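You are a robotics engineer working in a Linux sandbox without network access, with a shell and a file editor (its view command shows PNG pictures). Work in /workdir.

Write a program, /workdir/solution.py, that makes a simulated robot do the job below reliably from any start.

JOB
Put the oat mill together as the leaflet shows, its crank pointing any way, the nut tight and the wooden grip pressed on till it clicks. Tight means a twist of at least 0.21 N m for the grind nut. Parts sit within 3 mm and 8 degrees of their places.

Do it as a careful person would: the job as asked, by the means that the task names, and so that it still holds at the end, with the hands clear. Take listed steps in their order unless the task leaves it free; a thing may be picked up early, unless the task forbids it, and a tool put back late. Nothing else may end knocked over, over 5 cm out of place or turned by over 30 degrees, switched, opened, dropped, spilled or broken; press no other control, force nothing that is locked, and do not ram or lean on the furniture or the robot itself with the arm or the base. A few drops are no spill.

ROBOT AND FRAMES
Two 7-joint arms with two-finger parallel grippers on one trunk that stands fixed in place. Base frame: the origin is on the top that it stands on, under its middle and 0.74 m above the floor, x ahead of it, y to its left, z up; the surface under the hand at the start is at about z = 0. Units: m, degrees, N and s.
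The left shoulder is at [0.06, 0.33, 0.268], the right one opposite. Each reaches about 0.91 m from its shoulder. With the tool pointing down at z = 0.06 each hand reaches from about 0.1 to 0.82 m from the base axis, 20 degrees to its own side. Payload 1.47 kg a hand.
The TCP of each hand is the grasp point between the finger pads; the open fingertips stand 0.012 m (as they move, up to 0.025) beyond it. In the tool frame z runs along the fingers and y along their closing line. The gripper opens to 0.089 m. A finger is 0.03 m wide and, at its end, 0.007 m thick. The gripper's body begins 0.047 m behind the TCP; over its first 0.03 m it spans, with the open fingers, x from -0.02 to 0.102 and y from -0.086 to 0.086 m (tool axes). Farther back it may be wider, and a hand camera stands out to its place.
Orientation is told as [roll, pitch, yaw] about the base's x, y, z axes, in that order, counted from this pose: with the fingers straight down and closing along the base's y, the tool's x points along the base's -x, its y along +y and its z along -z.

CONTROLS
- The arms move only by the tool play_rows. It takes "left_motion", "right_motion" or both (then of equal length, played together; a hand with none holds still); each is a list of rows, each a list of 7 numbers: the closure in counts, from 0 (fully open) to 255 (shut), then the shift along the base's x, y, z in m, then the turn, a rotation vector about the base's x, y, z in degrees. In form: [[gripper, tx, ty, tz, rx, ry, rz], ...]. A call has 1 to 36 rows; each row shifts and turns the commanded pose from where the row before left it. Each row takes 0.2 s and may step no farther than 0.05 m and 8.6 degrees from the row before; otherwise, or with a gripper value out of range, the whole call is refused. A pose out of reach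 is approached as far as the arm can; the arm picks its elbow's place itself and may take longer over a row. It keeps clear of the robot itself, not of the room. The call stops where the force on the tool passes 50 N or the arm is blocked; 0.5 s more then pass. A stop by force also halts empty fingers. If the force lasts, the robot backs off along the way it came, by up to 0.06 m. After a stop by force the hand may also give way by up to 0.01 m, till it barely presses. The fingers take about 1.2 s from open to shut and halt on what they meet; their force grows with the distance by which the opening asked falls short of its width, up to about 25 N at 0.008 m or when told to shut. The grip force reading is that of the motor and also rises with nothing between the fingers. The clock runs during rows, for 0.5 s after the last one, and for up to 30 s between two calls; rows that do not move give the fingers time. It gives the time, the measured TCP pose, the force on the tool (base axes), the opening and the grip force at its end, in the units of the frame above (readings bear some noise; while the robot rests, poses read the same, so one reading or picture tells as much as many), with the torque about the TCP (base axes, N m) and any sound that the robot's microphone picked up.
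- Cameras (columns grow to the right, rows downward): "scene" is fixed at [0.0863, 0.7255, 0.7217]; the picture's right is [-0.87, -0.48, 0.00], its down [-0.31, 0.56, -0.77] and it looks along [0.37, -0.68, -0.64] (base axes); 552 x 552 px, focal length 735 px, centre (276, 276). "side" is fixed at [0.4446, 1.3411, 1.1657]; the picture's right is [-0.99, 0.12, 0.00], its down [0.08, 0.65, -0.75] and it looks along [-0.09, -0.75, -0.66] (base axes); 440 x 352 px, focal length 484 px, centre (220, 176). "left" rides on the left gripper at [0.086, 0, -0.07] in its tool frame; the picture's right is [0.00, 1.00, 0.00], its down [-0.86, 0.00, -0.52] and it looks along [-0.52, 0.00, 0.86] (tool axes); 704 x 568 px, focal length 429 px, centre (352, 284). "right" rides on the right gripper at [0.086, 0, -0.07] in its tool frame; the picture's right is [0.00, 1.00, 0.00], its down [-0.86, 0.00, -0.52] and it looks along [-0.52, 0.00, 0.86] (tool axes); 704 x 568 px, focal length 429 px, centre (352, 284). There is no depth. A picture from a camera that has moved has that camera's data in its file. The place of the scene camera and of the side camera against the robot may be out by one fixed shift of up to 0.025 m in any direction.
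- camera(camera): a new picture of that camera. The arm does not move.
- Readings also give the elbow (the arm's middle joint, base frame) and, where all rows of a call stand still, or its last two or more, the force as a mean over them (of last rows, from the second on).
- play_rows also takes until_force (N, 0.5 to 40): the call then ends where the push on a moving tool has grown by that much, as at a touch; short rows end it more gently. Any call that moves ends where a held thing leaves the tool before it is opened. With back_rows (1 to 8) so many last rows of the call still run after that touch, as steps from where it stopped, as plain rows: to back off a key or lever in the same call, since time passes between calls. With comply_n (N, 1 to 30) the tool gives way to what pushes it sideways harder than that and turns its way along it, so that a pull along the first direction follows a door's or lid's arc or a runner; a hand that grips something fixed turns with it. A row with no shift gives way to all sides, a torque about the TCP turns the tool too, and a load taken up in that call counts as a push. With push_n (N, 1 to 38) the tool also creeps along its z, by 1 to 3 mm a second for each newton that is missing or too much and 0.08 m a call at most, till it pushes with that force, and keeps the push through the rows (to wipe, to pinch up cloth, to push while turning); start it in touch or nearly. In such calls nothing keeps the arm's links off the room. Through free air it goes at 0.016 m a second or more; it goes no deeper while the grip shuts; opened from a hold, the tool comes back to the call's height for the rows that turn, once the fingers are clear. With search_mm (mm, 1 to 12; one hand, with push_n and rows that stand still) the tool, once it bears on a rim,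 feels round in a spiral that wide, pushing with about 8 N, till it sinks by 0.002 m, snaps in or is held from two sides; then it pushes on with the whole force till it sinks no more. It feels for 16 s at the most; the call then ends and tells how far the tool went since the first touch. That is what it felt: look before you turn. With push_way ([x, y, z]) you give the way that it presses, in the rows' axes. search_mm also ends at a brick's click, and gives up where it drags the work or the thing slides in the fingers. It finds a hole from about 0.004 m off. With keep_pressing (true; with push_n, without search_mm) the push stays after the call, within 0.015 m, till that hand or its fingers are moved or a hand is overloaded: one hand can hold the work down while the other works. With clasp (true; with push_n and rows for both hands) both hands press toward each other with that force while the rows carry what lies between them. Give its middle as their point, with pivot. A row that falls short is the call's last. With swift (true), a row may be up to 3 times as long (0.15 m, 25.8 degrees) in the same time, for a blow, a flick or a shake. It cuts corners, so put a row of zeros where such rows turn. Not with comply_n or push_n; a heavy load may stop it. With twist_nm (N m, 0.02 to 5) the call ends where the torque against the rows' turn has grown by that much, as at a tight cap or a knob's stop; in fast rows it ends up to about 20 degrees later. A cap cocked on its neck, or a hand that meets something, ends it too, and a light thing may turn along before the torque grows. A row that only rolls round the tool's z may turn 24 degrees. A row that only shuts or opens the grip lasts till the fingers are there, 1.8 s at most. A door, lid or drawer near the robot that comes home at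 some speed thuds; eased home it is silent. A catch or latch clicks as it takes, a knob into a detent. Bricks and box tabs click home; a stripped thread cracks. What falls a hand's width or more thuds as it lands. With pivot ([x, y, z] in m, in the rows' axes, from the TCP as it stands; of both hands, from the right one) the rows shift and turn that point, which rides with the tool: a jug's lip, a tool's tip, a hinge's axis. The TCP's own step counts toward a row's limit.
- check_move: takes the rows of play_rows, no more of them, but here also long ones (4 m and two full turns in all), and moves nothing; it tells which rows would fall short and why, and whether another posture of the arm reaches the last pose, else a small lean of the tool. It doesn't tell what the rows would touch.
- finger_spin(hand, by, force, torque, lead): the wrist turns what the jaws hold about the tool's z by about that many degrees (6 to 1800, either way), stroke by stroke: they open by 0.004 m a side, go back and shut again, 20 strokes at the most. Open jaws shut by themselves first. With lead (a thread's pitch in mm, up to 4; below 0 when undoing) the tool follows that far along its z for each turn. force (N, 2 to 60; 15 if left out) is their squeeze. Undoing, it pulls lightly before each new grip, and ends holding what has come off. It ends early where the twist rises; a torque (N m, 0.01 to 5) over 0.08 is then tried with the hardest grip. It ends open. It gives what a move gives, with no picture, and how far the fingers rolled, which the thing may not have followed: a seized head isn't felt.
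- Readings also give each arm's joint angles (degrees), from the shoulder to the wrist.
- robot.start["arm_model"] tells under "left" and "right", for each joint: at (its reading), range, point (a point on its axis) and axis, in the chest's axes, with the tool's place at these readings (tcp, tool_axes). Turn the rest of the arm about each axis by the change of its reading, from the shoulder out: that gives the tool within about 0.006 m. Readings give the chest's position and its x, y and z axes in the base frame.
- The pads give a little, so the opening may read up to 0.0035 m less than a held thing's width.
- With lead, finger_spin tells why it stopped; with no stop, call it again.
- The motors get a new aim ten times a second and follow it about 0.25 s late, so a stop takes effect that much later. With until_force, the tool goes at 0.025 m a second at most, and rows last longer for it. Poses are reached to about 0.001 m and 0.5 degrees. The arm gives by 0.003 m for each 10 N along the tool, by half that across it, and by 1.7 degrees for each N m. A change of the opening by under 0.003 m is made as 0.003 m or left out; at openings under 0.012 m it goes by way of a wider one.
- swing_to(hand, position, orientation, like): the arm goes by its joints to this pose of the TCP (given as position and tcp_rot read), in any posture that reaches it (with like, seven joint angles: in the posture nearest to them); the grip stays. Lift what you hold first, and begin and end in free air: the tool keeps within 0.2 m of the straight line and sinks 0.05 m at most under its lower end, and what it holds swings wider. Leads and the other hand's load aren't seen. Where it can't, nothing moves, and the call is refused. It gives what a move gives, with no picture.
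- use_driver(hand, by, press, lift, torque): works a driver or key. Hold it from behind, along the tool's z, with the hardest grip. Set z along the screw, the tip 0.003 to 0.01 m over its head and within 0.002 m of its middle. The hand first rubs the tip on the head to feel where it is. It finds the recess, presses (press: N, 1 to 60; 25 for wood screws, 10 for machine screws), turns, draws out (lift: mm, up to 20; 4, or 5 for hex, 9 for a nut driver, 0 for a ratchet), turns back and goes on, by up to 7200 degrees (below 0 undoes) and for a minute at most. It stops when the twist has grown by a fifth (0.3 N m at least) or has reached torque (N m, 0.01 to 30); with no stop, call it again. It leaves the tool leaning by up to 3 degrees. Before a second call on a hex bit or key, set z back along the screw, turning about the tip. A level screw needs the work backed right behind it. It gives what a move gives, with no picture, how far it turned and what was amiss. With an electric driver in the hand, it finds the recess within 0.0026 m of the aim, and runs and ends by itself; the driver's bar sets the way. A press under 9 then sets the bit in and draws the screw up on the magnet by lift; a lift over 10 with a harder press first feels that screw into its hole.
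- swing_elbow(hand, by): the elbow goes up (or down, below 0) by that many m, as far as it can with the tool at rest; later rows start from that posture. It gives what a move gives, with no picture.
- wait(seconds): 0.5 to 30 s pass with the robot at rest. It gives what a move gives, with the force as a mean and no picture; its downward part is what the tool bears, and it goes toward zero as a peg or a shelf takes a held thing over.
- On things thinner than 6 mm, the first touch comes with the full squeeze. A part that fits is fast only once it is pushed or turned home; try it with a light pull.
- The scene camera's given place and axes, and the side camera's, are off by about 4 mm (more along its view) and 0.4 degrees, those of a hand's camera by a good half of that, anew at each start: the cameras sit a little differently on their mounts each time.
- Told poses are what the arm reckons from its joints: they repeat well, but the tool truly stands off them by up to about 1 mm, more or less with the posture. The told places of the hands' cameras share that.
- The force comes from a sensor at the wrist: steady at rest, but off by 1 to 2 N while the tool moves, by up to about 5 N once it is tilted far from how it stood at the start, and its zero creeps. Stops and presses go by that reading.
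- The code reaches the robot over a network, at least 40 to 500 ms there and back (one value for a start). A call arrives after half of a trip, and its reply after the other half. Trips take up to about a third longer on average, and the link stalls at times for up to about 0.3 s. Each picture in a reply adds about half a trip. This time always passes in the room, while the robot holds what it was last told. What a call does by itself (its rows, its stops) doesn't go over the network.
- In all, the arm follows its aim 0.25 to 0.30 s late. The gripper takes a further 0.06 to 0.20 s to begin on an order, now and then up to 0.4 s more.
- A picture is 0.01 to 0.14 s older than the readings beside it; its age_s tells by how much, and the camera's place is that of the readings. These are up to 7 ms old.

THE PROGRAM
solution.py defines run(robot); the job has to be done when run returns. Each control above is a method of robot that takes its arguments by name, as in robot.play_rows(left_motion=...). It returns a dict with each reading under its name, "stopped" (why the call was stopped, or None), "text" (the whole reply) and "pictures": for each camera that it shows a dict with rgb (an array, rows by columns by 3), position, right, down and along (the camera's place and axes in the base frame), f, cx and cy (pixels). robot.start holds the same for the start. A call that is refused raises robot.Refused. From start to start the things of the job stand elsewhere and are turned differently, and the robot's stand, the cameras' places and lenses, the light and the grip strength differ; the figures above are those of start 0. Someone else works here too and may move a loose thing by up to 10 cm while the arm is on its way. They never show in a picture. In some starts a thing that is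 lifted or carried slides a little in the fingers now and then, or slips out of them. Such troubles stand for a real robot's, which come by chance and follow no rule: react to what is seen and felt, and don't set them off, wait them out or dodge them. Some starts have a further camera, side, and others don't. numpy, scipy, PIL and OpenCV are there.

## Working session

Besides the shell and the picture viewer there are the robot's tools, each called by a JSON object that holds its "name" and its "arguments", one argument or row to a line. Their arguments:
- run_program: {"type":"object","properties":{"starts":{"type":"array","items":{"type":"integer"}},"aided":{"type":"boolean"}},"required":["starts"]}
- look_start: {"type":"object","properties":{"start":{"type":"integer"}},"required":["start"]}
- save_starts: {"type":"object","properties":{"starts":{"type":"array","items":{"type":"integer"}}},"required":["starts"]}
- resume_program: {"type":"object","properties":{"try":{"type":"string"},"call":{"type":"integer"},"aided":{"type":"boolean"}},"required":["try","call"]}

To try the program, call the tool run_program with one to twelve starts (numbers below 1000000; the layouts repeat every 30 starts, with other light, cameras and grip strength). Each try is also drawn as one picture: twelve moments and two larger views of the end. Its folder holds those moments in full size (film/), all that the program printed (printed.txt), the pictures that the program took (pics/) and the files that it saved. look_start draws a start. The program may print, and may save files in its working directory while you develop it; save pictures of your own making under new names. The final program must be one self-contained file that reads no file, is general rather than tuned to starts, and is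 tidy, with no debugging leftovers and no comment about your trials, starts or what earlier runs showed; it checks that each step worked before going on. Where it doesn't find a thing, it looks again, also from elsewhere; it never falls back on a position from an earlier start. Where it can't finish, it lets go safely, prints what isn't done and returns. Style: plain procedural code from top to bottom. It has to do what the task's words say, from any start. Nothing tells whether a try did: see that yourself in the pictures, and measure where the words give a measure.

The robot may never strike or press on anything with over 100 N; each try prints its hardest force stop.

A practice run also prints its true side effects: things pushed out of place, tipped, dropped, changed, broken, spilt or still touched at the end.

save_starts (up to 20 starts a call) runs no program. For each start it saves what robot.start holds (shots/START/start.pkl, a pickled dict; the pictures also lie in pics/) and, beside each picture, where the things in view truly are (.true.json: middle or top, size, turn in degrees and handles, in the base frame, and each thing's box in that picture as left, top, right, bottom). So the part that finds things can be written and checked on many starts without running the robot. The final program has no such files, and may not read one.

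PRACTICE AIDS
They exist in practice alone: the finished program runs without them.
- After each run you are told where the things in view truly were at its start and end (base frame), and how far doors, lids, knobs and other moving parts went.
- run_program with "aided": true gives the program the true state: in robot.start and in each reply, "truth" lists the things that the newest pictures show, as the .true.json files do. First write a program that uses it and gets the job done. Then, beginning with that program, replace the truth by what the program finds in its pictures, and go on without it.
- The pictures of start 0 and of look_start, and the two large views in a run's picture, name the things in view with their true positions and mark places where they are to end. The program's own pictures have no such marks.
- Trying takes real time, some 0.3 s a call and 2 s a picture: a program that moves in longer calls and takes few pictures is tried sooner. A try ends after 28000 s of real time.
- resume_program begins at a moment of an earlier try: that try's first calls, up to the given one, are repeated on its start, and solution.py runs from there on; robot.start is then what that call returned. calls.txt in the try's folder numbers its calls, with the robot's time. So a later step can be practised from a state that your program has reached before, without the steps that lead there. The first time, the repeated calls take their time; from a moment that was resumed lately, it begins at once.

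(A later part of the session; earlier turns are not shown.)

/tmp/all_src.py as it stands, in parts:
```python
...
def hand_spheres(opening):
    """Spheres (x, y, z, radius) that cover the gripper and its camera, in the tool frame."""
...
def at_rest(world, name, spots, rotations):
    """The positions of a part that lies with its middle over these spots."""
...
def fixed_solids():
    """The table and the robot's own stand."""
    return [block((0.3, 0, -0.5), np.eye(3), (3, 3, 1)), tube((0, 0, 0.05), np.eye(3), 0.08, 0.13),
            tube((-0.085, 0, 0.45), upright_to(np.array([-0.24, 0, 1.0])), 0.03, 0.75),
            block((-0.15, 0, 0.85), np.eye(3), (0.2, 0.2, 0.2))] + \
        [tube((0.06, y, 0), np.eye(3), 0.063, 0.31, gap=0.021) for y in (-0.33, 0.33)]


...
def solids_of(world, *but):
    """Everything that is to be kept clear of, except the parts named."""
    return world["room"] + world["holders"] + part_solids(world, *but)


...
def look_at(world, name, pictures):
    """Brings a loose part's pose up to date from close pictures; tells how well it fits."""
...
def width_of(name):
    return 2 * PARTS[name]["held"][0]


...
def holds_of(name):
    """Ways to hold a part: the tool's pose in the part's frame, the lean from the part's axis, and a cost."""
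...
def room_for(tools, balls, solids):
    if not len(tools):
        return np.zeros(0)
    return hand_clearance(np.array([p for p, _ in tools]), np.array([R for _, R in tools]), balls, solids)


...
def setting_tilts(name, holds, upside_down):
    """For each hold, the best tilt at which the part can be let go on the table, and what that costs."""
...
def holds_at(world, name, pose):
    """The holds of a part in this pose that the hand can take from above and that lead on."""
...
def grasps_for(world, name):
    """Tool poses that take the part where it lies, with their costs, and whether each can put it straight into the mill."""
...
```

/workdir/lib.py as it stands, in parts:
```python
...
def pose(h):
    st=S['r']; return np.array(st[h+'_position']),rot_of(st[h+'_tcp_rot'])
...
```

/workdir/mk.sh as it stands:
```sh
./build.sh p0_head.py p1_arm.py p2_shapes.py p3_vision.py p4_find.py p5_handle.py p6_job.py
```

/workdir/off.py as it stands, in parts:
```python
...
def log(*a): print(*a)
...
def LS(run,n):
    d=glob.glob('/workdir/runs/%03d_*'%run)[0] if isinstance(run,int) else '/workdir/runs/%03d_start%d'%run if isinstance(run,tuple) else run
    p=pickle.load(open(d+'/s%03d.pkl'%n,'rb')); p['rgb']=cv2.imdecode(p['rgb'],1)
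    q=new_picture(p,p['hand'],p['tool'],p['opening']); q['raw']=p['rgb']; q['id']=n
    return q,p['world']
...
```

```bash
cd /workdir && sed -n 371,720p src/p5_handle.py
```

```text
    views = list(itertools.product(range(-80, 81, 20), (0, 15, 30), (0.085, 0.13, 0.19)))
    costs = np.array([abs(off) / 40 + lean / 20 + distance * 40 for off, lean, distance in views])
    pictures, looked = [], False
    for hand in hands_for(world, name):
        park(robot, world, other_hand(hand))
        facing = heading(world["poses"][name][1][:, 2])
        for end in (0, 180):
            middle, solids = middle_of(name, world["poses"][name]), solids_of(world)
            rotations = [tool_rotation(facing + end + off, lean) for off, lean, _ in views]
            tools = [(middle - R[:, 2] * view[2], R) for R, view in zip(rotations, views)]
            free = np.flatnonzero(room_for(tools, OPEN_HAND, solids) > 0.012)
            if len(free) and go(robot, world, hand, [[tools[k]] for k in free], costs[free], OPEN_HAND, solids) is not None:
                set_opening(robot, world, hand, FULL_OPENING)
                pictures, looked = still_true(world, name, pictures, take_picture(robot, world, hand)), True
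        if looked:
            break
    return pictures


def still_true(world, name, pictures, new):
    """Looks at a part in a new picture and those of the earlier ones in which it lies at the same place."""
    if pictures:
        known = world["poses"][name]
        score = look_at(world, name, pictures + [new])
        if min(merit_of(world, name, [picture], world["poses"][name]) for picture in pictures + [new]) > max(0.5 * score, 0.25):
            world["score"] = score
            return pictures + [new]
        world["poses"][name] = known
    world["score"] = look_at(world, name, [new])
    return [new] if world["score"] > FAINT else []


def give_up_lead(world, name):
    """Notes that a part is not where it was thought to be."""
    pose = world["poses"].pop(name)
    world["last seen"][name] = pose[0]
    world["false leads"].setdefault(name, []).append(tube(middle_of(name, pose), np.eye(3), 0.008, 0.03))
    raise Trouble("the %s is not where it seemed to be" % PARTS[name]["title"])


def pushing_poses(top, heights):
    """Poses of shut fingers that stand right behind the origin, to push a thing of this height along x; with costs."""
    balls, poses = SHUT_HAND, []
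    for yaw, roll, pitch, high in itertools.product(range(0, 360, 90), (-36, -20, 0, 20, 36), (-35, -15, 0, 20, 40), heights):
        R = turn(EX, roll) @ turn(EY, -pitch) @ tool_rotation(yaw)
        centres = balls[:, :3] @ R.T
        lift = high - (centres[:, 2] - balls[:, 3]).min()
        pushing = centres[centres[:, 2] + lift < top - 0.001]
        if len(pushing) and R[2, 2] < -0.6:
            front = pushing[pushing[:, 0] > pushing[:, 0].max() - 0.002]
            right, left = front[:, 1].min() - 0.0035, front[:, 1].max() + 0.0035
            for aside, handicap in (((left + right) / 2, 0), (left, 1.5), (right, 1.5), (left + 0.0035, 4), (right - 0.0035, 4)):
                cost = handicap + (abs(roll) + abs(pitch)) / 40 + high * 100 + 0.01 / (left - right)
                poses.append(((np.array([-front[:, 0].max() - 0.0035, -aside, lift]), R), cost))
    return poses


def pushes_for(world, name):
    """Routes of shut fingers that push a part to where it has more room, and their costs."""
    pose, balls = world["poses"][name], SHUT_HAND
    hull, others = hull_of(name) @ pose[1].T + pose[0], solids_of(world, name)
    ground = ground_height(world, hull.mean(0)[None])[0]
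    centre = hull.mean(0) * (1, 1, 0) + EZ * ground
    blocking = props_for(world, name, ground)
    now = clearance(hull[None], 0, blocking)[0]
    funnel = np.vstack([ring(r, z, (0, 1), (0, 1), count=16)[:, :3] for r, z in ((0.022, 0.005), (0.04, 0.01), (0.07, 0.04))])
    fingers, routes, costs = pushing_poses(hull[:, 2].max() - ground, (0.002, 0.012)), [], []
    for R in (turn(EZ, angle) for angle in range(0, 360, 15) if fingers):
        way = R[:, 0]
        starts = [compose((centre + way * (((hull - centre) @ way).min() - 0.006), R), tool) for tool, _ in fingers]
        room = np.min([room_for([shifted(start, EZ * up) for start in starts], balls, solids_of(world))
                       for up in (0, 0.02, 0.06)], 0)
        for length in (0.025, 0.05, 0.08, 0.11):
            fine, end = np.flatnonzero(room > 0.0005), centre + way * length
            room[fine] = np.min([room[fine]] + [room_for([shifted(starts[k], way * (length + more)) for k in fine], balls, others)
                                                for more in (-0.01, 0.006)], 0)
            sweep = clearance(hull + np.linspace(0, length, 12)[:, None, None] * way, 0, blocking).min()
            crowding = np.mean(clearance((end + funnel)[:, None], 0, blocking + world["cloth"]) < 0.004)
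            cost = crowding * 30 + length * 8 + max(min(now, 0.002) - sweep - 0.001, 0) * 700
            cost += np.linalg.norm(np.maximum(np.abs(end[:2] - (0.35, 0)) - (0.1, 0.36), 0)) * 30 + max(0.12 - end[0], 0) * 150
            for k in np.flatnonzero(room > 0.0005):
                routes.append([shifted(starts[k], EZ * 0.06), starts[k], shifted(starts[k], way * (length + 0.006))])
                costs.append(cost + fingers[k][1] + max(0.002 - room[k], 0) * 500)
    return routes, np.array(costs)


def tipping_pushes(world):
    """Routes of shut fingers that tip the crank from its side onto its base, and their costs."""
    position, R = world["poses"]["crank"]
    radius, way = PARTS["crank"]["radius"], unit(R[:, 2] * (-1, -1, 0))
    behind = position + R[:, 2] * (PARTS["crank"]["height"] + 0.006) - EZ * radius, turn(EZ, heading(way))
    fingers = pushing_poses(2 * radius, (1.35 * radius,))
    starts = [compose(behind, tool) for tool, _ in fingers]
    routes = [[shifted(start, EZ * 0.06), start, shifted(start, way * 0.026)] for start in starts]
    room = np.min([room_for([route[k] for route in routes], SHUT_HAND, solids_of(world, *but))
                   for k, but in enumerate(([], [], ["crank"]))], 0)
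    fine = np.flatnonzero(room > 0.0015)
    return [routes[k] for k in fine], np.array([fingers[k][1] for k in fine])


def push_clear(robot, world, name):
    """Pushes a part that the fingers can't get round onto its base, or to where it has more room."""
    on_its_side = name == "crank" and abs(world["poses"][name][1][2, 1]) > 0.7
    routes, costs = tipping_pushes(world) if on_its_side else ([], [])
    if not routes:
        routes, costs = pushes_for(world, name)
    world["misses"] = []
    for hand in hands_for(world, name) * (len(routes) > 0 and not on_shaft(world, name)):
        park(robot, world, other_hand(hand))
        set_opening(robot, world, hand, 0)
        index = go(robot, world, hand, routes, costs, SHUT_HAND, solids_of(world))
        if index is not None:
            _, start, end = routes[index]
            log(" push", name, start[0], end[0], start[1][:, 2], costs[index])  #DBG
            if not move(robot, world, hand, start, 0.005, until_force=6):
                move(robot, world, hand, end, 0.004, until_force=8)
            pushed = (tool_pose(world, hand)[0] - start[0]) * (1, 1, 0)
            world["poses"][name] = shifted(world["poses"][name], pushed - 0.006 * unit(pushed))
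            rise(robot, world, hand, 0.1)
            if not inspect(robot, world, name):
                find_again(robot, world, name)
            break
    else:
        world["last seen"][name] = world["poses"].pop(name)[0]
    raise Trouble("the fingers can't get round the %s" % PARTS[name]["title"])


def descend(robot, world, name, hand, grasp, pictures):
    """Brings open fingers down round a part, looking on the way; gives the grasp that they are at, or None."""
    world["closure"][hand] = closure_for(grasp["gape"])
    stop = move(robot, world, hand, over(grasp, 0.04), 0.012)
    pictures = still_true(world, name, pictures, take_picture(robot, world, hand))
    if stop or len(pictures) < 2:
        return None
    if not on_shaft(world, name):
        world["poses"][name] = polish(world, name, pictures, world["poses"][name], 0.001)[1]
    grasp = same_grasp(world, name, grasp)
    if grasp is None or not can_follow(robot, world, hand, over(grasp, 0.03), grasp["tool"]):
        return None
    world["closure"][hand], world["poses"][name] = closure_for(grasp["gape"]), grasp["pose"]
    stop = move(robot, world, hand, over(grasp, 0.03), 0.012) or \
        move(robot, world, hand, over(grasp, 0.003), 0.004, until_force=6) or move(robot, world, hand, grasp["tool"])
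    last = take_picture(robot, world, hand)
    score, pose = polish(world, name, [last], grasp["pose"])
    moved = np.linalg.norm(middle_of(name, pose) - middle_of(name, grasp["pose"]))
    log("  at grasp", stop, round(score, 2), round(moved * 1000, 1), force_on(world, hand))  #DBG
    show(world, [last], PARTS[name]["form"], world["poses"][name], name + "_at")  #DBG
    return grasp if not stop and score > 0.45 * world["score"] and moved < 0.005 else None


def reach_round(robot, world, name):
    """Brings the better hand's fingers round a part; gives the hand and the grasp, or None to begin again."""
    pictures, arrived = [], None
    if (on_shaft(world, name) or is_level(world["poses"][name])) and len(world["misses"]) < 7:
        arrived = go_over(robot, world, name)
    if arrived is None:
        pictures = inspect(robot, world, name)
        if not pictures:
            give_up_lead(world, name)
        arrived = go_over(robot, world, name) if len(world["misses"]) < 7 else None
    if arrived is None:
        return push_clear(robot, world, name)
    hand, planned = arrived
    pictures = still_true(world, name, pictures, take_picture(robot, world, hand))
    if not pictures:
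        give_up_lead(world, name)
    if is_level(world["poses"][name]):
        pictures = pictures[-1:]
    grasp = same_grasp(world, name, planned)
    if grasp and can_follow(robot, world, hand, over(grasp, 0.04), grasp["tool"]):
        grasp = descend(robot, world, name, hand, grasp, pictures)
        if grasp:
            return hand, grasp
        rise(robot, world, hand, 0.06)
    world["misses"].append((hand, planned["tool"]))
    return None


def rise(robot, world, hand, height):
    """Takes the hand up; an empty one that is held up backs off along its fingers first."""
    tool = world["aim"][hand]
    way = (EZ if world["held"] else way_up(tool[1])) * height
    if move(robot, world, hand, shifted(tool, way), 0.012) and not world["held"]:
        back = -0.03 * tool[1][:, 2]
        move(robot, world, hand, shifted(world["aim"][hand], back), 0.008, until_force=10)
        move(robot, world, hand, shifted(tool, way + back), 0.012)


def is_holding(world):
    held = world["held"]
    return abs(opening_of(world, held["hand"]) - width_of(held["name"]) + 0.001) < 0.0045


def check_hold(world):
    if world["held"] and not is_holding(world):
        raise Trouble("the %s is not in the fingers" % PARTS[world["held"]["name"]]["title"])


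def pick_up(robot, world, name, hand):
    """Shuts the fingers that stand round a part, and lifts it."""
    lift = lift_for(world, name)
    set_fingers(robot, world, hand, 0)
    position, R = compose(invert(tool_pose(world, hand)), world["poses"][name])
    axis = unit(R[:, 2] * (1, 0, 1))
    middle = middle_of(name, (position, R)) * (1, 0, 1)
    R = turn(np.cross(R[:, 2], axis) + 1e-9, angle_between(R[:, 2], axis)) @ R
    world["held"] = {"name": name, "hand": hand, "pose": (middle - axis * PARTS[name]["height"] / 2, R),
                     "sure": is_level(world["poses"][name])}
    log("  closed", opening_of(world, hand), force_on(world, hand), "hold", world["held"]["pose"][0] * 1000, "was y", position[1] * 1000)  #DBG
    check_hold(world)
    move(robot, world, hand, shifted(world["aim"][hand], EZ * 0.02), 0.005)
    rise(robot, world, hand, lift - 0.02)
    log("  lifted", opening_of(world, hand), force_on(world, hand))  #DBG
    drop_hook(robot, world, 0)  #DBG
    check_hold(world)
    world["false leads"].pop(name, None)
    world["misses"] = []


def look_in_hand(world, pictures):
    """Measures how the held part sits in the fingers."""
    held = world["held"]
    name, (position, R) = held["name"], held["pose"]
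    form, pictures = PARTS[name]["form"], [dict(in_tool_frame(picture), **{"hidden by": []}) for picture in pictures]
    pivot = position + R[:, 2] * np.mean(PARTS[name]["held"][1:])
    about = np.stack([np.cross(EY, R[:, 2]), EY, R[:, 2]], 1)
    results, aside = [], np.arange(-0.003, 0.0031, 0.00075) - position[1]
    for across, handicap in (((0,), 0.0), (np.arange(-0.01, 0.0101, 0.0015), 0.15 if held["sure"] else 0.05)):
        slides = np.array([(x, y, z, pitch) for x in across for y in aside for z in np.arange(-0.016, 0.0081, 0.001)
                           for pitch in range(-42, 43, 6)])
        turns = from_rotvec(np.radians(slides[:, 3:]) * EY)
        positions = pivot + turns @ (position - pivot) + slides[:, :3] @ about.T
        support = edge_support(world, pictures[-1:], form, positions, turns @ R, 0.0006)[0]
        k = np.argmax(support - np.linalg.norm(slides * (12, 12, 8, 0.003), axis=1))
        spreads = (0.0006 if handicap else 0.00015, 0.0006, 0.001), (0.1, 2 if slides[k, 3] else 0.3, 2)
        body = {"form": form, "pose": (positions[k], turns[k] @ R), "pictures": pictures, "firm": stiffness(*spreads, about)}
        fit(world, [body], [0.0015, 0.0015])
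        aside = [body["pose"][0][1] - position[1]]
        if PARTS[name]["sides"] == 4 and name != "sleeve":
            body["pose"] = best_spin(world, name, pictures, body["pose"])
        fit(world, [body], [0.0012, 0.0008, 0.0008])
        score = edge_support(world, pictures, form, body["pose"][0][None], body["pose"][1][None], 0.0003)[0][0]
        results.append((score - handicap, body["pose"]))
        log("  in hand", handicap, round(score, 2), (body["pose"][0] - position) @ about * 1000, np.degrees(rotvec(body["pose"][1] @ R.T)) @ about)  #DBG
        if score > 0.75 and held["sure"]:
            break
    score, pose = best_of(*results)
    held["pose"] = right_way_round(world, name, pictures, pose) if score > FAINT else pose
    show(world, pictures[-1:], form, held["pose"], name + "_hand")  #DBG
    return score


def tool_for(world, pose):
    """The tool's pose that puts the held part there."""
    return compose(pose, invert(world["held"]["pose"]))


def held_pose(world):
    return compose(tool_pose(world, world["held"]["hand"]), world["held"]["pose"])


def loaded_hand(world):
    """Spheres that cover the hand and what it holds."""
    held = world["held"]
    points = hull_of(held["name"]) @ held["pose"][1].T + held["pose"][0]
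    return np.vstack([hand_spheres(width_of(held["name"])), np.column_stack([points, np.full(len(points), 0.004)])])


def present_hold(world):
    """The held part's hold in the terms of holds_of, and the turn of the part about its axis in it."""
    position, R = invert(world["held"]["pose"])
    spin = turn(EZ, heading(R[:, 1]) - 90)
    position, R = spin.T @ position, spin.T @ R
    return ((position, R), math.degrees(math.atan2(R[2, 0], -R[0, 0])), 0.0), spin


def free_spots(world, name):
    """Level places with room round them, and what each costs."""
    hand = world["held"]["hand"]
    spots = grid((0.33, -0.2 * SIDE[hand]), 0.12, 0.22, 0.02)
    reach = PARTS[name]["radius"] + 0.025 * (name == "crank")
    tall = [solid for solid in solids_of(world, name) + world["cloth"] if not is_floor(solid)]
    room = clearance((spots + 0.018 * EZ)[:, None], reach, tall)
    edge = np.min([np.abs(outside_board(spots, board)) for board in world["boards"]], 0) - reach
    from_shoulder = np.linalg.norm((spots - world["model"][hand]["point"][0])[:, :2], axis=1)
    costs = np.maximum(0.07 - room, 0) * 30 + np.maximum(0.03 - edge, 0) * 40 + np.abs(from_shoulder - 0.34) * 4
    costs[(room < 0.012) | (edge < 0.004)] = np.inf
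    chosen = []
    while len(chosen) < 7 and costs.min() < np.inf:
        k = np.argmin(costs)
        chosen.append((spots[k], costs[k]))
        costs[np.linalg.norm(spots - spots[k], axis=1) < 0.05] = np.inf
    return chosen


def lower(robot, world, hand, depth, step, force):
    """Goes straight down till it is that deep or meets something; tells whether it did meet something."""
    count = max(1, math.ceil(depth / step))
    stop = play(robot, world, hand, [[world["closure"][hand], 0, 0, -float(depth) / count, 0, 0, 0]] * count, until_force=force)
    log("    lower", round(depth, 4), stop, force_on(world, hand), world["held"] and held_pose(world)[0] * 1000)  #DBG
    check_hold(world)
    return bool(stop)


def let_go(robot, world, height, margin=0.014, back=0.0):
    """Opens the fingers, draws them back by so much and takes the hand straight up."""
    name, hand = world["held"]["name"], world["held"]["hand"]
    world["poses"][name] = held_pose(world)
    set_fingers(robot, world, hand, width_of(name) + margin)
    world["held"], tool = None, world["aim"][hand]
    if back:
        move(robot, world, hand, shifted(tool, -back * tool[1][:, 2]), 0.005, until_force=8)
    rise(robot, world, hand, height)


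def set_down(robot, world):
    """Stands the held part on a free place, as upright as the hold allows."""
    name, hand = world["held"]["name"], world["held"]["hand"]
    look_in_hand(world, [take_picture(robot, world, hand)])
    hold, spin = present_hold(world)
    tilts, cost = setting_tilts(name, [hold], False)
    if cost[0] == np.inf and abs(hold[1]) > 70:
        tilts, cost = setting_tilts(name, [hold], True)
    tilt = tilts[0] if cost[0] < np.inf else np.clip(hold[1], -20, 35) - hold[1]
    routes, costs, solids = [], [], solids_of(world, name)
    for spot, spot_cost in free_spots(world, name):
        rotations = np.array([turn(EZ, yaw) @ turn(EY, tilt) @ spin.T for yaw in range(0, 360, 30)])
        tools = [tool_for(world, pose) for pose in zip(at_rest(world, name, np.tile(spot, (12, 1)), rotations), rotations)]
        room = np.min([room_for([shifted(tool, EZ * up) for tool in tools], hand_spheres(gape_for(name)), solids)
                       for up in (0.002, 0.03, 0.06)] + [room_for(tools, loaded_hand(world), props_for(world, name, 1))], 0)
        routes += [[shifted(tool, EZ * up) for up in (0.07, 0.035, 0)] for tool, free in zip(tools, room) if free > 0]
        costs += [spot_cost] * int(np.sum(room > 0))
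    log(" set down", name, "lean", round(hold[1]), "tilt", tilt, len(routes))  #DBG
    index = go(robot, world, hand, routes, np.array(costs), loaded_hand(world), solids) if routes else None
    if index is None:
        raise Trouble("there is no place for the %s" % PARTS[name]["title"])
    check_hold(world)
    move(robot, world, hand, shifted(routes[index][-1], EZ * 0.025), 0.015)
    lower(robot, world, hand, 0.02, 0.004, 5) or lower(robot, world, hand, 0.009, 0.001, 3)
    topples = name == "crank" and abs(tilt) > 45
    let_go(robot, world, 0.07, 0.018, 0.075 * topples)
    position, R = world["poses"][name]
    rested = upright_to(R[:, 2]).T @ R if R[2, 2] > 0.8 or topples else R
    middle = middle_of(name, (position, R)) + rested[:, 0] * 0.02 * topples
    world["poses"][name] = at_rest(world, name, middle[None], rested[None])[0], rested
    look_at(world, name, [take_picture(robot, world, hand)])
```

```bash
cd /workdir && cat src/p6_job.py
```

```text
# ---------------------------------------------------------------- putting the parts on

NUT_TWIST = 0.28
NUT_LEAD = 0.00125


def target_of(name):
    """The part whose top a part goes over, and the height at which they meet."""
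    if name in ("runner", "hopper", "crank"):
        return "sleeve", 0.141
    return {"pan": ("stand", 0.056), "grip": ("crank", 0.153)}.get(name, ("stand", SHAFT_TIP))


def aim_for(world, name, pictures):
    """The point, and for a square the turn, at which the held part has to enter."""
    target, _ = target_of(name)
    body = {"form": PARTS[target]["form"], "pose": world["poses"][target], "pictures": pictures,
            "firm": stiffness((0.002, 0.002, 0.0005), (0.02, 0.02, 3))}
    if target == "sleeve":
        body["form"] = SLEEVE_TOP
        body["pose"] = best_spin(world, "sleeve", pictures, body["pose"])
    elif target == "crank":
        swung = np.arange(-180, 180, 2)
        rotations = np.array([turn(EZ, angle) @ body["pose"][1] for angle in swung])
        support = merit(world, "crank", pictures, np.tile(body["pose"][0], (len(swung), 1)), rotations, 0.0015)
        body["pose"] = body["pose"][0], rotations[np.argmax(support - np.minimum(np.abs(swung) * 0.004, 0.12))]
    elif name != "pan":
        body["form"] = SHAFT
    fit(world, [body], [0.002, 0.0015, 0.001, 0.0007])
    support = edge_support(world, pictures, body["form"], body["pose"][0][None], body["pose"][1][None], 0.0004)[0][0]
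    log("  aim", target, round(support, 2), body["pose"][0] * 1000, (body["pose"][0] - world["poses"][target][0]) * 1000, round(heading(body["pose"][1][:, 0]), 1), round(heading(world["poses"][target][1][:, 0]), 1))  #DBG
    show(world, pictures, body["form"], body["pose"], name + "_aim")  #DBG
    world["poses"][target] = body["pose"][0] * (1, 1, 0) + EZ * world["poses"][target][0][2], body["pose"][1]
    point = compose(body["pose"], (CRANK_PIN, np.eye(3)))[0] if target == "crank" else body["pose"][0]
    return point * (1, 1, 0), heading(body["pose"][1][:, 0])


def fitting_route(world, name, yaw):
    """The tool's poses for two looks at the mill, over it and at the seat."""
    seat = seat_of(world, name, yaw)
    high = tool_for(world, shifted(seat, EZ * (SHAFT_TIP + 0.014 - seat[0][2])))
    back, side = unit(high[1][:, 0] * (-1, -1, 0)) * (PARTS[name]["radius"] + 0.028), high[1][:, 1] * 0.033
    down, lean = tool_for(world, seat), present_hold(world)[0][1]
    looking = high[0], turn(high[1][:, 1], (12 - lean) * (lean < -7)) @ high[1]
    return [shifted(looking, back + side), shifted(looking, back - side), high, shifted(down, (high[0] - down[0]) / 2), down]


def go_to_mill(robot, world, name):
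    """Carries the held part over the mill and measures both; gives the part's pose at the height of the table."""
    hand = world["held"]["hand"]
    FAKE.discard(name)  #DBG
    for _ in range(4):
        square = target_of(name)[0] == "sleeve"
        yaws = heading(world["poses"]["sleeve"][1][:, 0]) + np.arange(0, 360, 90) if square else np.arange(0, 360, 15)
        routes, solids = [fitting_route(world, name, yaw) for yaw in yaws], solids_of(world, name)
        room = np.min([room_for([route[k] for route in routes], hand_spheres(width_of(name) + 0.006), solids)
                       for k in range(5)], 0)
        log("  fitting room", room.max().round(4), "lean", round(present_hold(world)[0][1], 1))  #DBG
        fine = np.flatnonzero(room > 0.0005)
        index = go(robot, world, hand, [routes[k] for k in fine], np.maximum(0.004 - room[fine], 0) * 300,
                   loaded_hand(world), solids) if len(fine) else None
        if index is None:
            raise Trouble("the %s can't be put on with this hold" % PARTS[name]["title"])
        route, yaw = routes[fine[index]], yaws[fine[index]]
        drop_hook(robot, world, 2)  #DBG
        check_hold(world)
        if not can_follow(robot, world, hand, *route[1:]):
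            continue
        pictures = [take_picture(robot, world, hand)]
        move(robot, world, hand, route[1], 0.02)
        check_hold(world)
        pictures.append(take_picture(robot, world, hand))
        before, seat = world["held"]["pose"], seat_of(world, name)[0]
        look_in_hand(world, pictures)
        slid = difference(world["held"]["pose"], before)
        for picture in pictures:
            carried = placed(PARTS[name]["solids"], compose(picture["tool"], world["held"]["pose"]), 0.002)
            picture["hidden by"] = carried + stack_solids(world)
        moved = look_at_mill(world, pictures)
        if moved is None:
            raise Trouble("the mill is not where it was")
        if moved < 0.012 and np.linalg.norm(slid * (1, 1, 1, 0.06, 0.06, 0.06)) < 0.006:
            point, facing = aim_for(world, name, pictures)
            if square:
                yaw = facing + 90 * round(wrap(heading(held_pose(world)[1][:, 0]) - facing) / 90)
            if np.linalg.norm((point - seat)[:2]) < 0.015:
                return point, turn(EZ, yaw)
    raise Trouble("the %s can't be lined up" % PARTS[name]["title"])


def feel_in(robot, world, hand):
    """Lets the tool feel for the hole."""
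    play(robot, world, hand, [[world["closure"][hand], 0, 0, 0, 0, 0, 0]] * 2, push_n=8, search_mm=3.5, push_way=[0, 0, -1])
    log("    SEARCH", [l for l in world["reading"]["text"].split("\n") if not l.startswith(("left", "chest", "right", "t:"))], held_pose(world)[0] * 1000)  #DBG
    check_hold(world)


def height_of_held(world):
    return held_pose(world)[0][2]


def enter(robot, world, name, aim):
    """Brings the held part's hole onto what goes into it; tells whether it has gone in."""
    hand, entry = world["held"]["hand"], target_of(name)[1]
    move(robot, world, hand, tool_for(world, shifted(aim, EZ * (SHAFT_TIP + 0.012))), 0.02)
    if entry < SHAFT_TIP and name != "grip":
        move(robot, world, hand, tool_for(world, shifted(aim, EZ * (SHAFT_TIP + 0.005))))
        if lower(robot, world, hand, height_of_held(world) - entry - 0.006, 0.004, 5):
            return False
    move(robot, world, hand, tool_for(world, shifted(aim, EZ * (entry + 0.003))), 0.012)
    for depth, force in ((0.011, 3.5), (0.008, 6)):
        if not lower(robot, world, hand, depth, 0.001, force) or height_of_held(world) < entry - 0.0055:
            return True
    feel_in(robot, world, hand)
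    return height_of_held(world) < entry - 0.004


def slide_home(robot, world, name):
    """Lowers a part that has gone in till it rests; tells whether that is at its seat."""
    hand, seat = world["held"]["hand"], PARTS[name]["seat"]
    for attempt in range(4):
        if attempt == 2:
            feel_in(robot, world, hand)
        if height_of_held(world) > seat + 0.006:
            lower(robot, world, hand, height_of_held(world) - seat - 0.004, 0.003, 7)
        if height_of_held(world) < seat + 0.008:
            lower(robot, world, hand, max(height_of_held(world) - seat + 0.003, 0.002), 0.001, 3.5)
        if height_of_held(world) < seat + (0.005 if attempt else 0.0022):
            return True
    return False


def tighten(robot, world, hand):
    """Turns the nut, which is on the shaft and between the fingers, till it is tight."""
    start, nut = world["aim"][hand], world["poses"]["nut"]
    for _ in range(6):
        take_reply(world, robot.finger_spin(hand=hand, by=720, force=15, torque=NUT_TWIST, lead=NUT_LEAD * 1000))
        raw(world, "spin")  #DBG
        world["aim"][hand], world["closure"][hand] = tool_pose(world, hand), closure_for(opening_of(world, hand))
        position, R = world["aim"][hand]
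        world["poses"]["nut"] = shifted(nut, EZ * (position[2] - start[0][2]))
        stop, above = world["reading"]["stopped"] or "", world["poses"]["nut"][0][2] - PARTS["nut"]["seat"]
        log("  spin", stop, world["reading"]["fingers rolled"], position * 1000, R[:, 2], round(above * 1000, 1), world["heard"])  #DBG
        if stop or above < -0.008:
            break
        move(robot, world, hand, (position, upright_to(-R[:, 2]).T @ R))
    rise(robot, world, hand, 0.05)
    look_at(world, "nut", [take_picture(robot, world, hand)])
    if "torque asked for" not in stop or not is_seated(world, "nut"):
        raise Trouble("the grind nut is not tight")
    world["fast"].add("nut")


def has_clicked(world):
    return any(sound in world["heard"] for sound in ("snap", "click"))


def press_home(robot, world):
    """Presses the grip, which sits on its pin, with shut fingertips till it clicks."""
    top = world["poses"]["grip"][0] + EZ * (PARTS["grip"]["height"] + fingertip(0))
    routes = [[(top + EZ * up, tool_rotation(yaw)) for up in (0.035, 0)] for yaw in range(0, 360, 15)]
    for hand in sorted(HANDS, key=lambda hand: hand in world["parked"]):
        park(robot, world, other_hand(hand))
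        if go(robot, world, hand, routes, np.zeros(len(routes)), OPEN_HAND, solids_of(world)) is not None:
            break
    else:
        raise Trouble("the wooden grip is out of reach")
    if look_at(world, "grip", [take_picture(robot, world, hand)]) < FAINT or not has_gone_in(world, "grip"):
        world["last seen"]["grip"] = world["poses"].pop("grip")[0]
        raise Trouble("the wooden grip is not on its pin")
    set_fingers(robot, world, hand, 0)
    top = world["poses"]["grip"][0] + EZ * (PARTS["grip"]["height"] + fingertip(0))
    move(robot, world, hand, (top + EZ * 0.007, world["aim"][hand][1]), 0.01)
    rest = force_on(world, hand)
    if lower(robot, world, hand, 0.014, 0.001, 3):
        for _ in range(16):
            push = force_on(world, hand) - rest
            log("  press", push, tool_pose(world, hand)[0] * 1000, world["heard"])  #DBG
            if has_clicked(world) or push[2] > 42:
                world["fast"].add("grip")
                break
            move(robot, world, hand, shifted(world["aim"][hand], push * (0.0004, 0.0004, 0) - 0.003 * EZ), 0.0012)
    rise(robot, world, hand, 0.08)
    set_fingers(robot, world, hand, FULL_OPENING)
    score, world["poses"]["grip"] = search_shaft(world, "grip", [take_picture(robot, world, hand)])
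    if score < 0.3 or not is_seated(world, "grip"):
        world["fast"].discard("grip")
    if "grip" not in world["fast"]:
        raise Trouble("the wooden grip has not clicked")


def put_on(robot, world, name):
    hand = world["held"]["hand"]
    for _ in range(3):
        aim = go_to_mill(robot, world, name)
        world["heard"] = ""
        if enter(robot, world, name, aim):
            if name == "nut":
                lower(robot, world, hand, 0.006, 0.001, 3)
                world["poses"]["nut"], world["held"] = held_pose(world), None
                dump(world, "nut_on")  #DBG
                return tighten(robot, world, hand)
            if slide_home(robot, world, name) or name == "grip":
                let_go(robot, world, SHAFT_TIP + 0.025 - PARTS[name]["seat"])
                if look_at(world, name, [take_picture(robot, world, hand)]) < FAINT:
                    find_again(robot, world, name)
                return
        world["held"]["sure"] = False
        rise(robot, world, hand, SHAFT_TIP + 0.015 - height_of_held(world))
    raise Trouble("the %s does not go on" % PARTS[name]["title"])


def is_seated(world, name):
    position, R = world["poses"][name]
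    return on_shaft(world, name) and abs(position[2] - PARTS[name]["seat"]) < 0.003 and R[2, 2] > 0.99


def has_gone_in(world, name):
    """Whether a part needs no more carrying."""
    if name in ("nut", "grip"):
        return on_shaft(world, name) and world["poses"][name][0][2] < target_of(name)[1] - 0.003
    return is_seated(world, name)


def free_hands(robot, world):
    """After a mishap: puts down what is still held, and takes the hands up."""
    held = world["held"]
    if held and is_holding(world):
        try:
            rise(robot, world, held["hand"], max(SHAFT_TIP + 0.015 - height_of_held(world), 0))
            set_down(robot, world)
        except (Trouble, robot.Refused) as trouble:
            print("Mishap:", trouble)
    if world["held"] and not is_holding(world):
        world["last seen"][held["name"]] = held_pose(world)[0]
        del world["poses"][held["name"]]
        world["held"] = None
        set_fingers(robot, world, held["hand"], gape_for(held["name"]))
    for hand in HANDS:
        height = tool_pose(world, hand)[0][2]
        if world["held"] is None and height < 0.2:
            rise(robot, world, hand, 0.22 - height)


def advance(robot, world, name):
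    """Does the next thing that a part needs; tells whether it is finished."""
    if world["held"]:
        put_on(robot, world, name)
    elif name not in world["poses"]:
        find_again(robot, world, name)
    elif not has_gone_in(world, name) or name == "nut" and name not in world["fast"]:
        hand, grasp = reach_round(robot, world, name) or (None, None)
        if hand and name == "nut" and has_gone_in(world, name):
            tighten(robot, world, hand)
        elif hand and has_gone_in(world, name):
            rise(robot, world, hand, SHAFT_TIP + 0.025 - PARTS[name]["seat"])
        elif hand:
            pick_up(robot, world, name, hand)
            if not grasp["direct"]:
                set_down(robot, world)
    elif name == "grip" and name not in world["fast"]:
        press_home(robot, world)
    else:
        return True
    return False


def fit_part(robot, world, name):
    """Gets one part into its place, taking up the thread again after a mishap."""
    mishaps = []
    for _ in range(48):
        try:
            if advance(robot, world, name):
                world["mill"].append(name)
                world["barred"], world["misses"] = {hand: [] for hand in HANDS}, []
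                world["poses"][name] = seat_of(world, name, heading(world["poses"][name][1][:, 0]))
                return
        except (Trouble, robot.Refused) as trouble:
            mishaps.append(str(trouble))
            if mishaps.count(str(trouble)) > (2 if "not found" in str(trouble) else 6):
                raise Trouble(str(trouble))
            print("Mishap:", trouble)
            log("MISHAP", trouble)  #DBG
            free_hands(robot, world)
            world["mishaps"] = world.get("mishaps", 0) + 1; dump(world, "mishap%d" % world["mishaps"])  #DBG
    raise Trouble("the %s is not in its place" % PARTS[name]["title"])


def dump(world, tag):  #DBG
    log("DUMP", tag, "t", world["reading"]["t"])  #DBG
    pickle.dump(dict(world, reading={k: v for k, v in world["reading"].items() if k != "pictures"}), open("world_%s.pkl" % tag, "wb"))  #DBG


def run(robot):
    world = new_world(robot) if not RESUME else dict({"misses": []}, **pickle.loads(RESUME), resumed=True)  #DBG
    if RESUME: world.setdefault("off table", [block((0.3, np.mean([b[0][1] for b in world["boards"]]) + 1.02, 0), np.eye(3), (3, 1, 1)), block((-0.55, 0, 0), np.eye(3), (1, 3, 1))])  #DBG
    if RESUME: world["clutter"] = clutter_of(world["leaflet"])  #DBG
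    if RESUME: world["room"] = fixed_solids() + [s for s in world["room"] if not (s["round"] or s["centre"][2] < -0.4 or s["centre"][0] < -0.1)]  #DBG
    if "experiment" in globals(): return experiment(robot, world)  #DBG
    #REL world = new_world(robot)
    try:
        if not RESUME: look_round(robot, world)  #DBG
        #REL look_round(robot, world)
        for name in ORDER:
            if name in world["mill"]: continue  #DBG
            log("=====", name, "t", world["reading"]["t"])  #DBG
            dump(world, name)  #DBG
            fit_part(robot, world, name)
            if name == LAST: return  #DBG
        print("The oat mill is put together.")
    except (Trouble, robot.Refused) as trouble:
        free_hands(robot, world)
        print("Stopped, as %s. Not done: %s." % (
            trouble, ", ".join(PARTS[name]["title"] for name in ORDER if name not in world["mill"])))
    if world["held"]:
        hand = world["held"]["hand"]
        move(robot, world, hand, shifted(world["aim"][hand], -EZ * height_of_held(world)), 0.004, until_force=5)
        let_go(robot, world, 0.1)
    for hand in HANDS:
        park(robot, world, hand)


RESUME = None  #DBG
FAKE = set()  #DBG
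LAST = None  #DBG
DROPS = None  #DBG
def drop_hook(robot, world, moment):  #DBG
    if not DROPS or not world["held"]: return  #DBG
    if "drops" not in world:  #DBG
        rng = np.random.default_rng(int(abs(np.sum(world["poses"]["stand"][0])) * 1e7) + DROPS[0])  #DBG
        world["drops"] = {n: int(rng.choice(DROPS[3])) for n in rng.choice(DROPS[2], DROPS[1], replace=False)}; log("DROPS", world["drops"])  #DBG
    name, hand = world["held"]["name"], world["held"]["hand"]  #DBG
    if world["drops"].get(name) == moment:  #DBG
        del world["drops"][name]; log("DROP", name, moment, held_pose(world)[0]); print("test drop", name, moment)  #DBG
        set_fingers(robot, world, hand, width_of(name) + 0.012); set_fingers(robot, world, hand, 0)  #DBG
```

```bash
cd /workdir && ./mk.sh && cat >> solution.py <<'E'

DROPS = (7, 1, ("crank",), (0, 1, 1, 2))
LAST = "crank"
E
python3 -c "import ast;ast.parse(open('/workdir/solution.py').read())" && cat lg.sh && cat t_crank.py && cat off.py
```

```text
#!/bin/bash
# lg.sh RUN : condensed log
d=$(ls -d /workdir/runs/$(printf %03d $1)_*${2:+start$2})
grep -v "^survey\|^flat\|posture\|mounts\|move miss.*None$\|fingers\|DUMP" $d/log.txt | sed 's/the force on the tool changed by as much as was asked; the commanded pose now lies on the row.s line, as far along as the tool got/TOUCH/; s/stopped in row \([0-9]*\) ([a-z]* hand)/r\1/; s/; the commanded pose is now the.*one//; s/  */ /g' | cut -c1-${W:-170}
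exec(open('off.py').read())
import time,re
for run in ((35,15),(35,3),(35,10),(35,1)):
    L=open('runs/%03d_start%d/log.txt'%run).read(); L=L[L.index('DROP crank'):]
    ns=[int(x) for x in re.findall(r'picture (\d+)',L)][:8]
    pics=[LS(run,n)[0] for n in ns[:3]]; w=LS(run,ns[2])[1]
    t=time.time(); s,pose=search_any_way(w,'crank',pics,table_spots(w)); print(run,ns[:3],round(s,2),pose[0].round(3),pose[1][2].round(2),round(time.time()-t,1))
    p,w=LS(run,ns[7])
    if 'crank' in w['poses']:
        t=time.time(); s=look_at(w,'crank',[p]); pose=w['poses']['crank']; print('  close',round(s,2),pose[0].round(3),pose[1][2].round(2),round(time.time()-t,1),'grasps',[(g['kind'][:2],round(g['cost'],1)) for g in grasps_for(w,'crank')][:4], len(tipping_pushes(w)[0]) if abs(pose[1][2,1])>0.7 else '')
import sys,glob,pickle
import os
FILES=[f for f in ('p0_head.py','p1_arm.py','p2_shapes.py','p3_vision.py','p4_find.py','p5_handle.py','p6_job.py') if os.path.exists('/workdir/src/'+f)]
src=''.join(open('/workdir/src/'+f).read() for f in FILES)
open('/tmp/all_src.py','w').write(src)
exec(compile(src,'/tmp/all_src.py','exec'))
from mont import mont
def log(*a): print(*a)
np.set_printoptions(precision=4,suppress=True,linewidth=200)
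def LP(f):
    p=pickle.load(open(f,'rb')); q=new_picture(p,p['hand'],p['tool'],p['opening']); q['truth']=p['truth']; q['raw']=p['rgb']; q['name']=f; return q
def draw(world,pic,form,pose,im=None,M=None,col=(255,0,0)):
    s=project_shape(world,pic,form,pose[0][None],pose[1][None])
    M=np.array([[1,0,0],[0,1,0.]]) if M is None else M
    for p,ww,nn in zip(s['pixels'][0],s['weights'][0],s['normals'][0]):
        if ww>0.05:
            q=M@[*p,1];t=np.array([nn[1],-nn[0]])*1.5*max(1,M[0,0]**.5)
            cv2.line(im,tuple(((q-t)*16).astype(int).tolist()),tuple(((q+t)*16).astype(int).tolist()),col,1,cv2.LINE_AA,4)
def overlay(world,pic,form,pose,half=None,size=400,others=()):
    s=project_shape(world,pic,form,pose[0][None],pose[1][None])
    px=s['pixels'][0][s['all'][0]>0]
    lo,hi=px.min(0),px.max(0);c=(lo+hi)/2;half=half or max(hi-lo)/2*1.25+8
    k=size/(2*half)
    M=np.array([[k,0,-k*(c[0]-half)],[0,k,-k*(c[1]-half)]])
    im=cv2.warpAffine(pic['raw'][:,:,::-1],M,(size,size),flags=cv2.INTER_CUBIC)
    draw(world,pic,form,pose,im,M)
    for f,p in others: draw(world,pic,f,p,im,M,(0,200,0))
    return im
SURVEYS=['runs/006_start12','runs/006_start23','runs/007_start20']+sorted(glob.glob('runs/008_*'))
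def truth_of(pics):
    T={}
    for p in pics:
        for t in p['truth'] or []: T[t['name']+(str(len(t['size'])and t['foot_top_z'][1]>0.02) if 'board' in t['name'] else '')]=t
    return T
def LS(run,n):
    d=glob.glob('/workdir/runs/%03d_*'%run)[0] if isinstance(run,int) else '/workdir/runs/%03d_start%d'%run if isinstance(run,tuple) else run
    p=pickle.load(open(d+'/s%03d.pkl'%n,'rb')); p['rgb']=cv2.imdecode(p['rgb'],1)
    q=new_picture(p,p['hand'],p['tool'],p['opening']); q['raw']=p['rgb']; q['id']=n
    return q,p['world']
def UP(w):
    w.setdefault("off table", [block((0.3, np.mean([b[0][1] for b in w["boards"]]) + 1.02, 0), np.eye(3), (3, 1, 1)), block((-0.55, 0, 0), np.eye(3), (1, 3, 1))]); w.setdefault("misses",[]); w["clutter"]=clutter_of(w["leaflet"])
    w["room"] = fixed_solids() + [s for s in w["room"] if not (s["round"] or s["centre"][2] < -0.4 or s["centre"][0] < -0.1)]
    return w
```

```bash
cd /workdir && cat > t_crank2.py <<'E'
exec(open('off.py').read())
import time,re
for run in ((35,15),(35,3)):
    L=open('runs/%03d_start%d/log.txt'%run).read(); L=L[L.index('DROP crank'):]
    ns=[int(x) for x in re.findall(r'picture (\d+)',L)][:8]
    p,w=LS(run,ns[7])
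    s=look_at(w,'crank',[p]); pose=w['poses']['crank']
    print(run, pose[0], pose[1], 'stand', w['poses']['stand'][0], 'boards',[b[0] for b in w['boards']])
    holds=holds_of('crank')
    t,c=setting_tilts('crank',holds,True)
    print(sorted(set((h[1],tt,round(cc,1)) for h,tt,cc in zip(holds,t,c) if cc<np.inf and abs(h[1])>90)))
    opts=holds_at(w,'crank',pose); print('options',len(opts), sorted(set(o['kind'][:2] for o in opts)))
    shut=room_for([o['tool'] for o in opts],hand_spheres(width_of('crank')),solids_of(w,'crank'))
    print('shut room',np.sort(shut)[::-1][:5])
    shut=room_for([o['tool'] for o in opts],hand_spheres(width_of('crank')),fixed_solids()[:1])
    print('table room',np.sort(shut)[::-1][:5])
    for xy in ((0.3,-0.3),(0.3,0.3),(0.2,0.0)):
        w2=dict(w,poses=dict(w['poses']))
        for k in list(w2['poses']):
            if k not in w2['mill'] and k!='crank': del w2['poses'][k]
        w2['poses']['crank']=(at_rest(w2,'crank',np.array([[*xy,0]]),pose[1][None])[0],pose[1])
        print(xy,[(g['kind'][:2],round(g['cost'],1)) for g in grasps_for(w2,'crank')])
E
python3 t_crank2.py
```

```text
  look at crank 0.75 [505.6  32.   17.7] [-0.07 -0.1  -0.99] -118.8 moved 0.7 ERR [-0.1  0.6 -0.3] tilt 173/174
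(35, 15) [0.5056 0.032  0.0177] [[-0.4782 -0.8756 -0.0685]
 [-0.8702  0.4829 -0.0977]
 [ 0.1186  0.0128 -0.9929]] stand [ 0.39   -0.045   0.0001] boards [array([0.3831, 0.2628, 0.0001]), array([ 0.4016, -0.2744, -0.0001])]
[(100, np.float64(-76.0), np.float64(13.0)), (100, np.float64(-72.0), np.float64(11.0)), (100, np.float64(-68.0), np.float64(10.1)), (110, np.float64(-76.0), np.float64(13.1)), (110, np.float64(-72.0), np.float64(11.2)), (110, np.float64(-68.0), np.float64(10.3)), (120, np.float64(-72.0), np.float64(11.6)), (120, np.float64(-68.0), np.float64(10.9)), (130, np.float64(-76.0), np.float64(14.1)), (130, np.float64(-72.0), np.float64(12.5))]
options 70 [(0, 110), (0, 120), (0, 130)]
shut room [-0.0148 -0.0153 -0.0158 -0.0159 -0.0163]
table room [ 0.0041  0.0027  0.0007 -0.0007 -0.0021]
(0.3, -0.3) [((0, 130), np.float64(16.3))]
(0.3, 0.3) [((0, 130), np.float64(16.8))]
(0.2, 0.0) [((0, 130), np.float64(16.3))]
  look at crank 0.76 [345.8   1.3  17.9] [ 0.09 -0.08 -0.99] -52.3 moved 0.5 ERR [ 0.6 -0.4 -0.1] tilt 173/173
(35, 3) [0.3458 0.0013 0.0179] [[ 0.6066 -0.7894  0.0941]
 [-0.7862 -0.6132 -0.076 ]
 [ 0.1177 -0.0279 -0.9927]] stand [ 0.2826 -0.0592  0.    ] boards [array([0.3483, 0.2177, 0.0002]), array([ 0.3443, -0.324 , -0.0001])]
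[(100, np.float64(-76.0), np.float64(13.0)), (100, np.float64(-72.0), np.float64(11.0)), (100, np.float64(-68.0), np.float64(10.1)), (110, np.float64(-76.0), np.float64(13.1)), (110, np.float64(-72.0), np.float64(11.2)), (110, np.float64(-68.0), np.float64(10.3)), (120, np.float64(-72.0), np.float64(11.6)), (120, np.float64(-68.0), np.float64(10.9)), (130, np.float64(-76.0), np.float64(14.1)), (130, np.float64(-72.0), np.float64(12.5))]
options 70 [(0, 110), (0, 120), (0, 130)]
shut room [-0.0096 -0.0097 -0.01   -0.0106 -0.0108]
table room [ 0.004   0.0026  0.0006 -0.0009 -0.0022]
(0.3, -0.3) [((0, 130), np.float64(16.3))]
(0.3, 0.3) [((0, 130), np.float64(17.0))]
(0.2, 0.0) []
```

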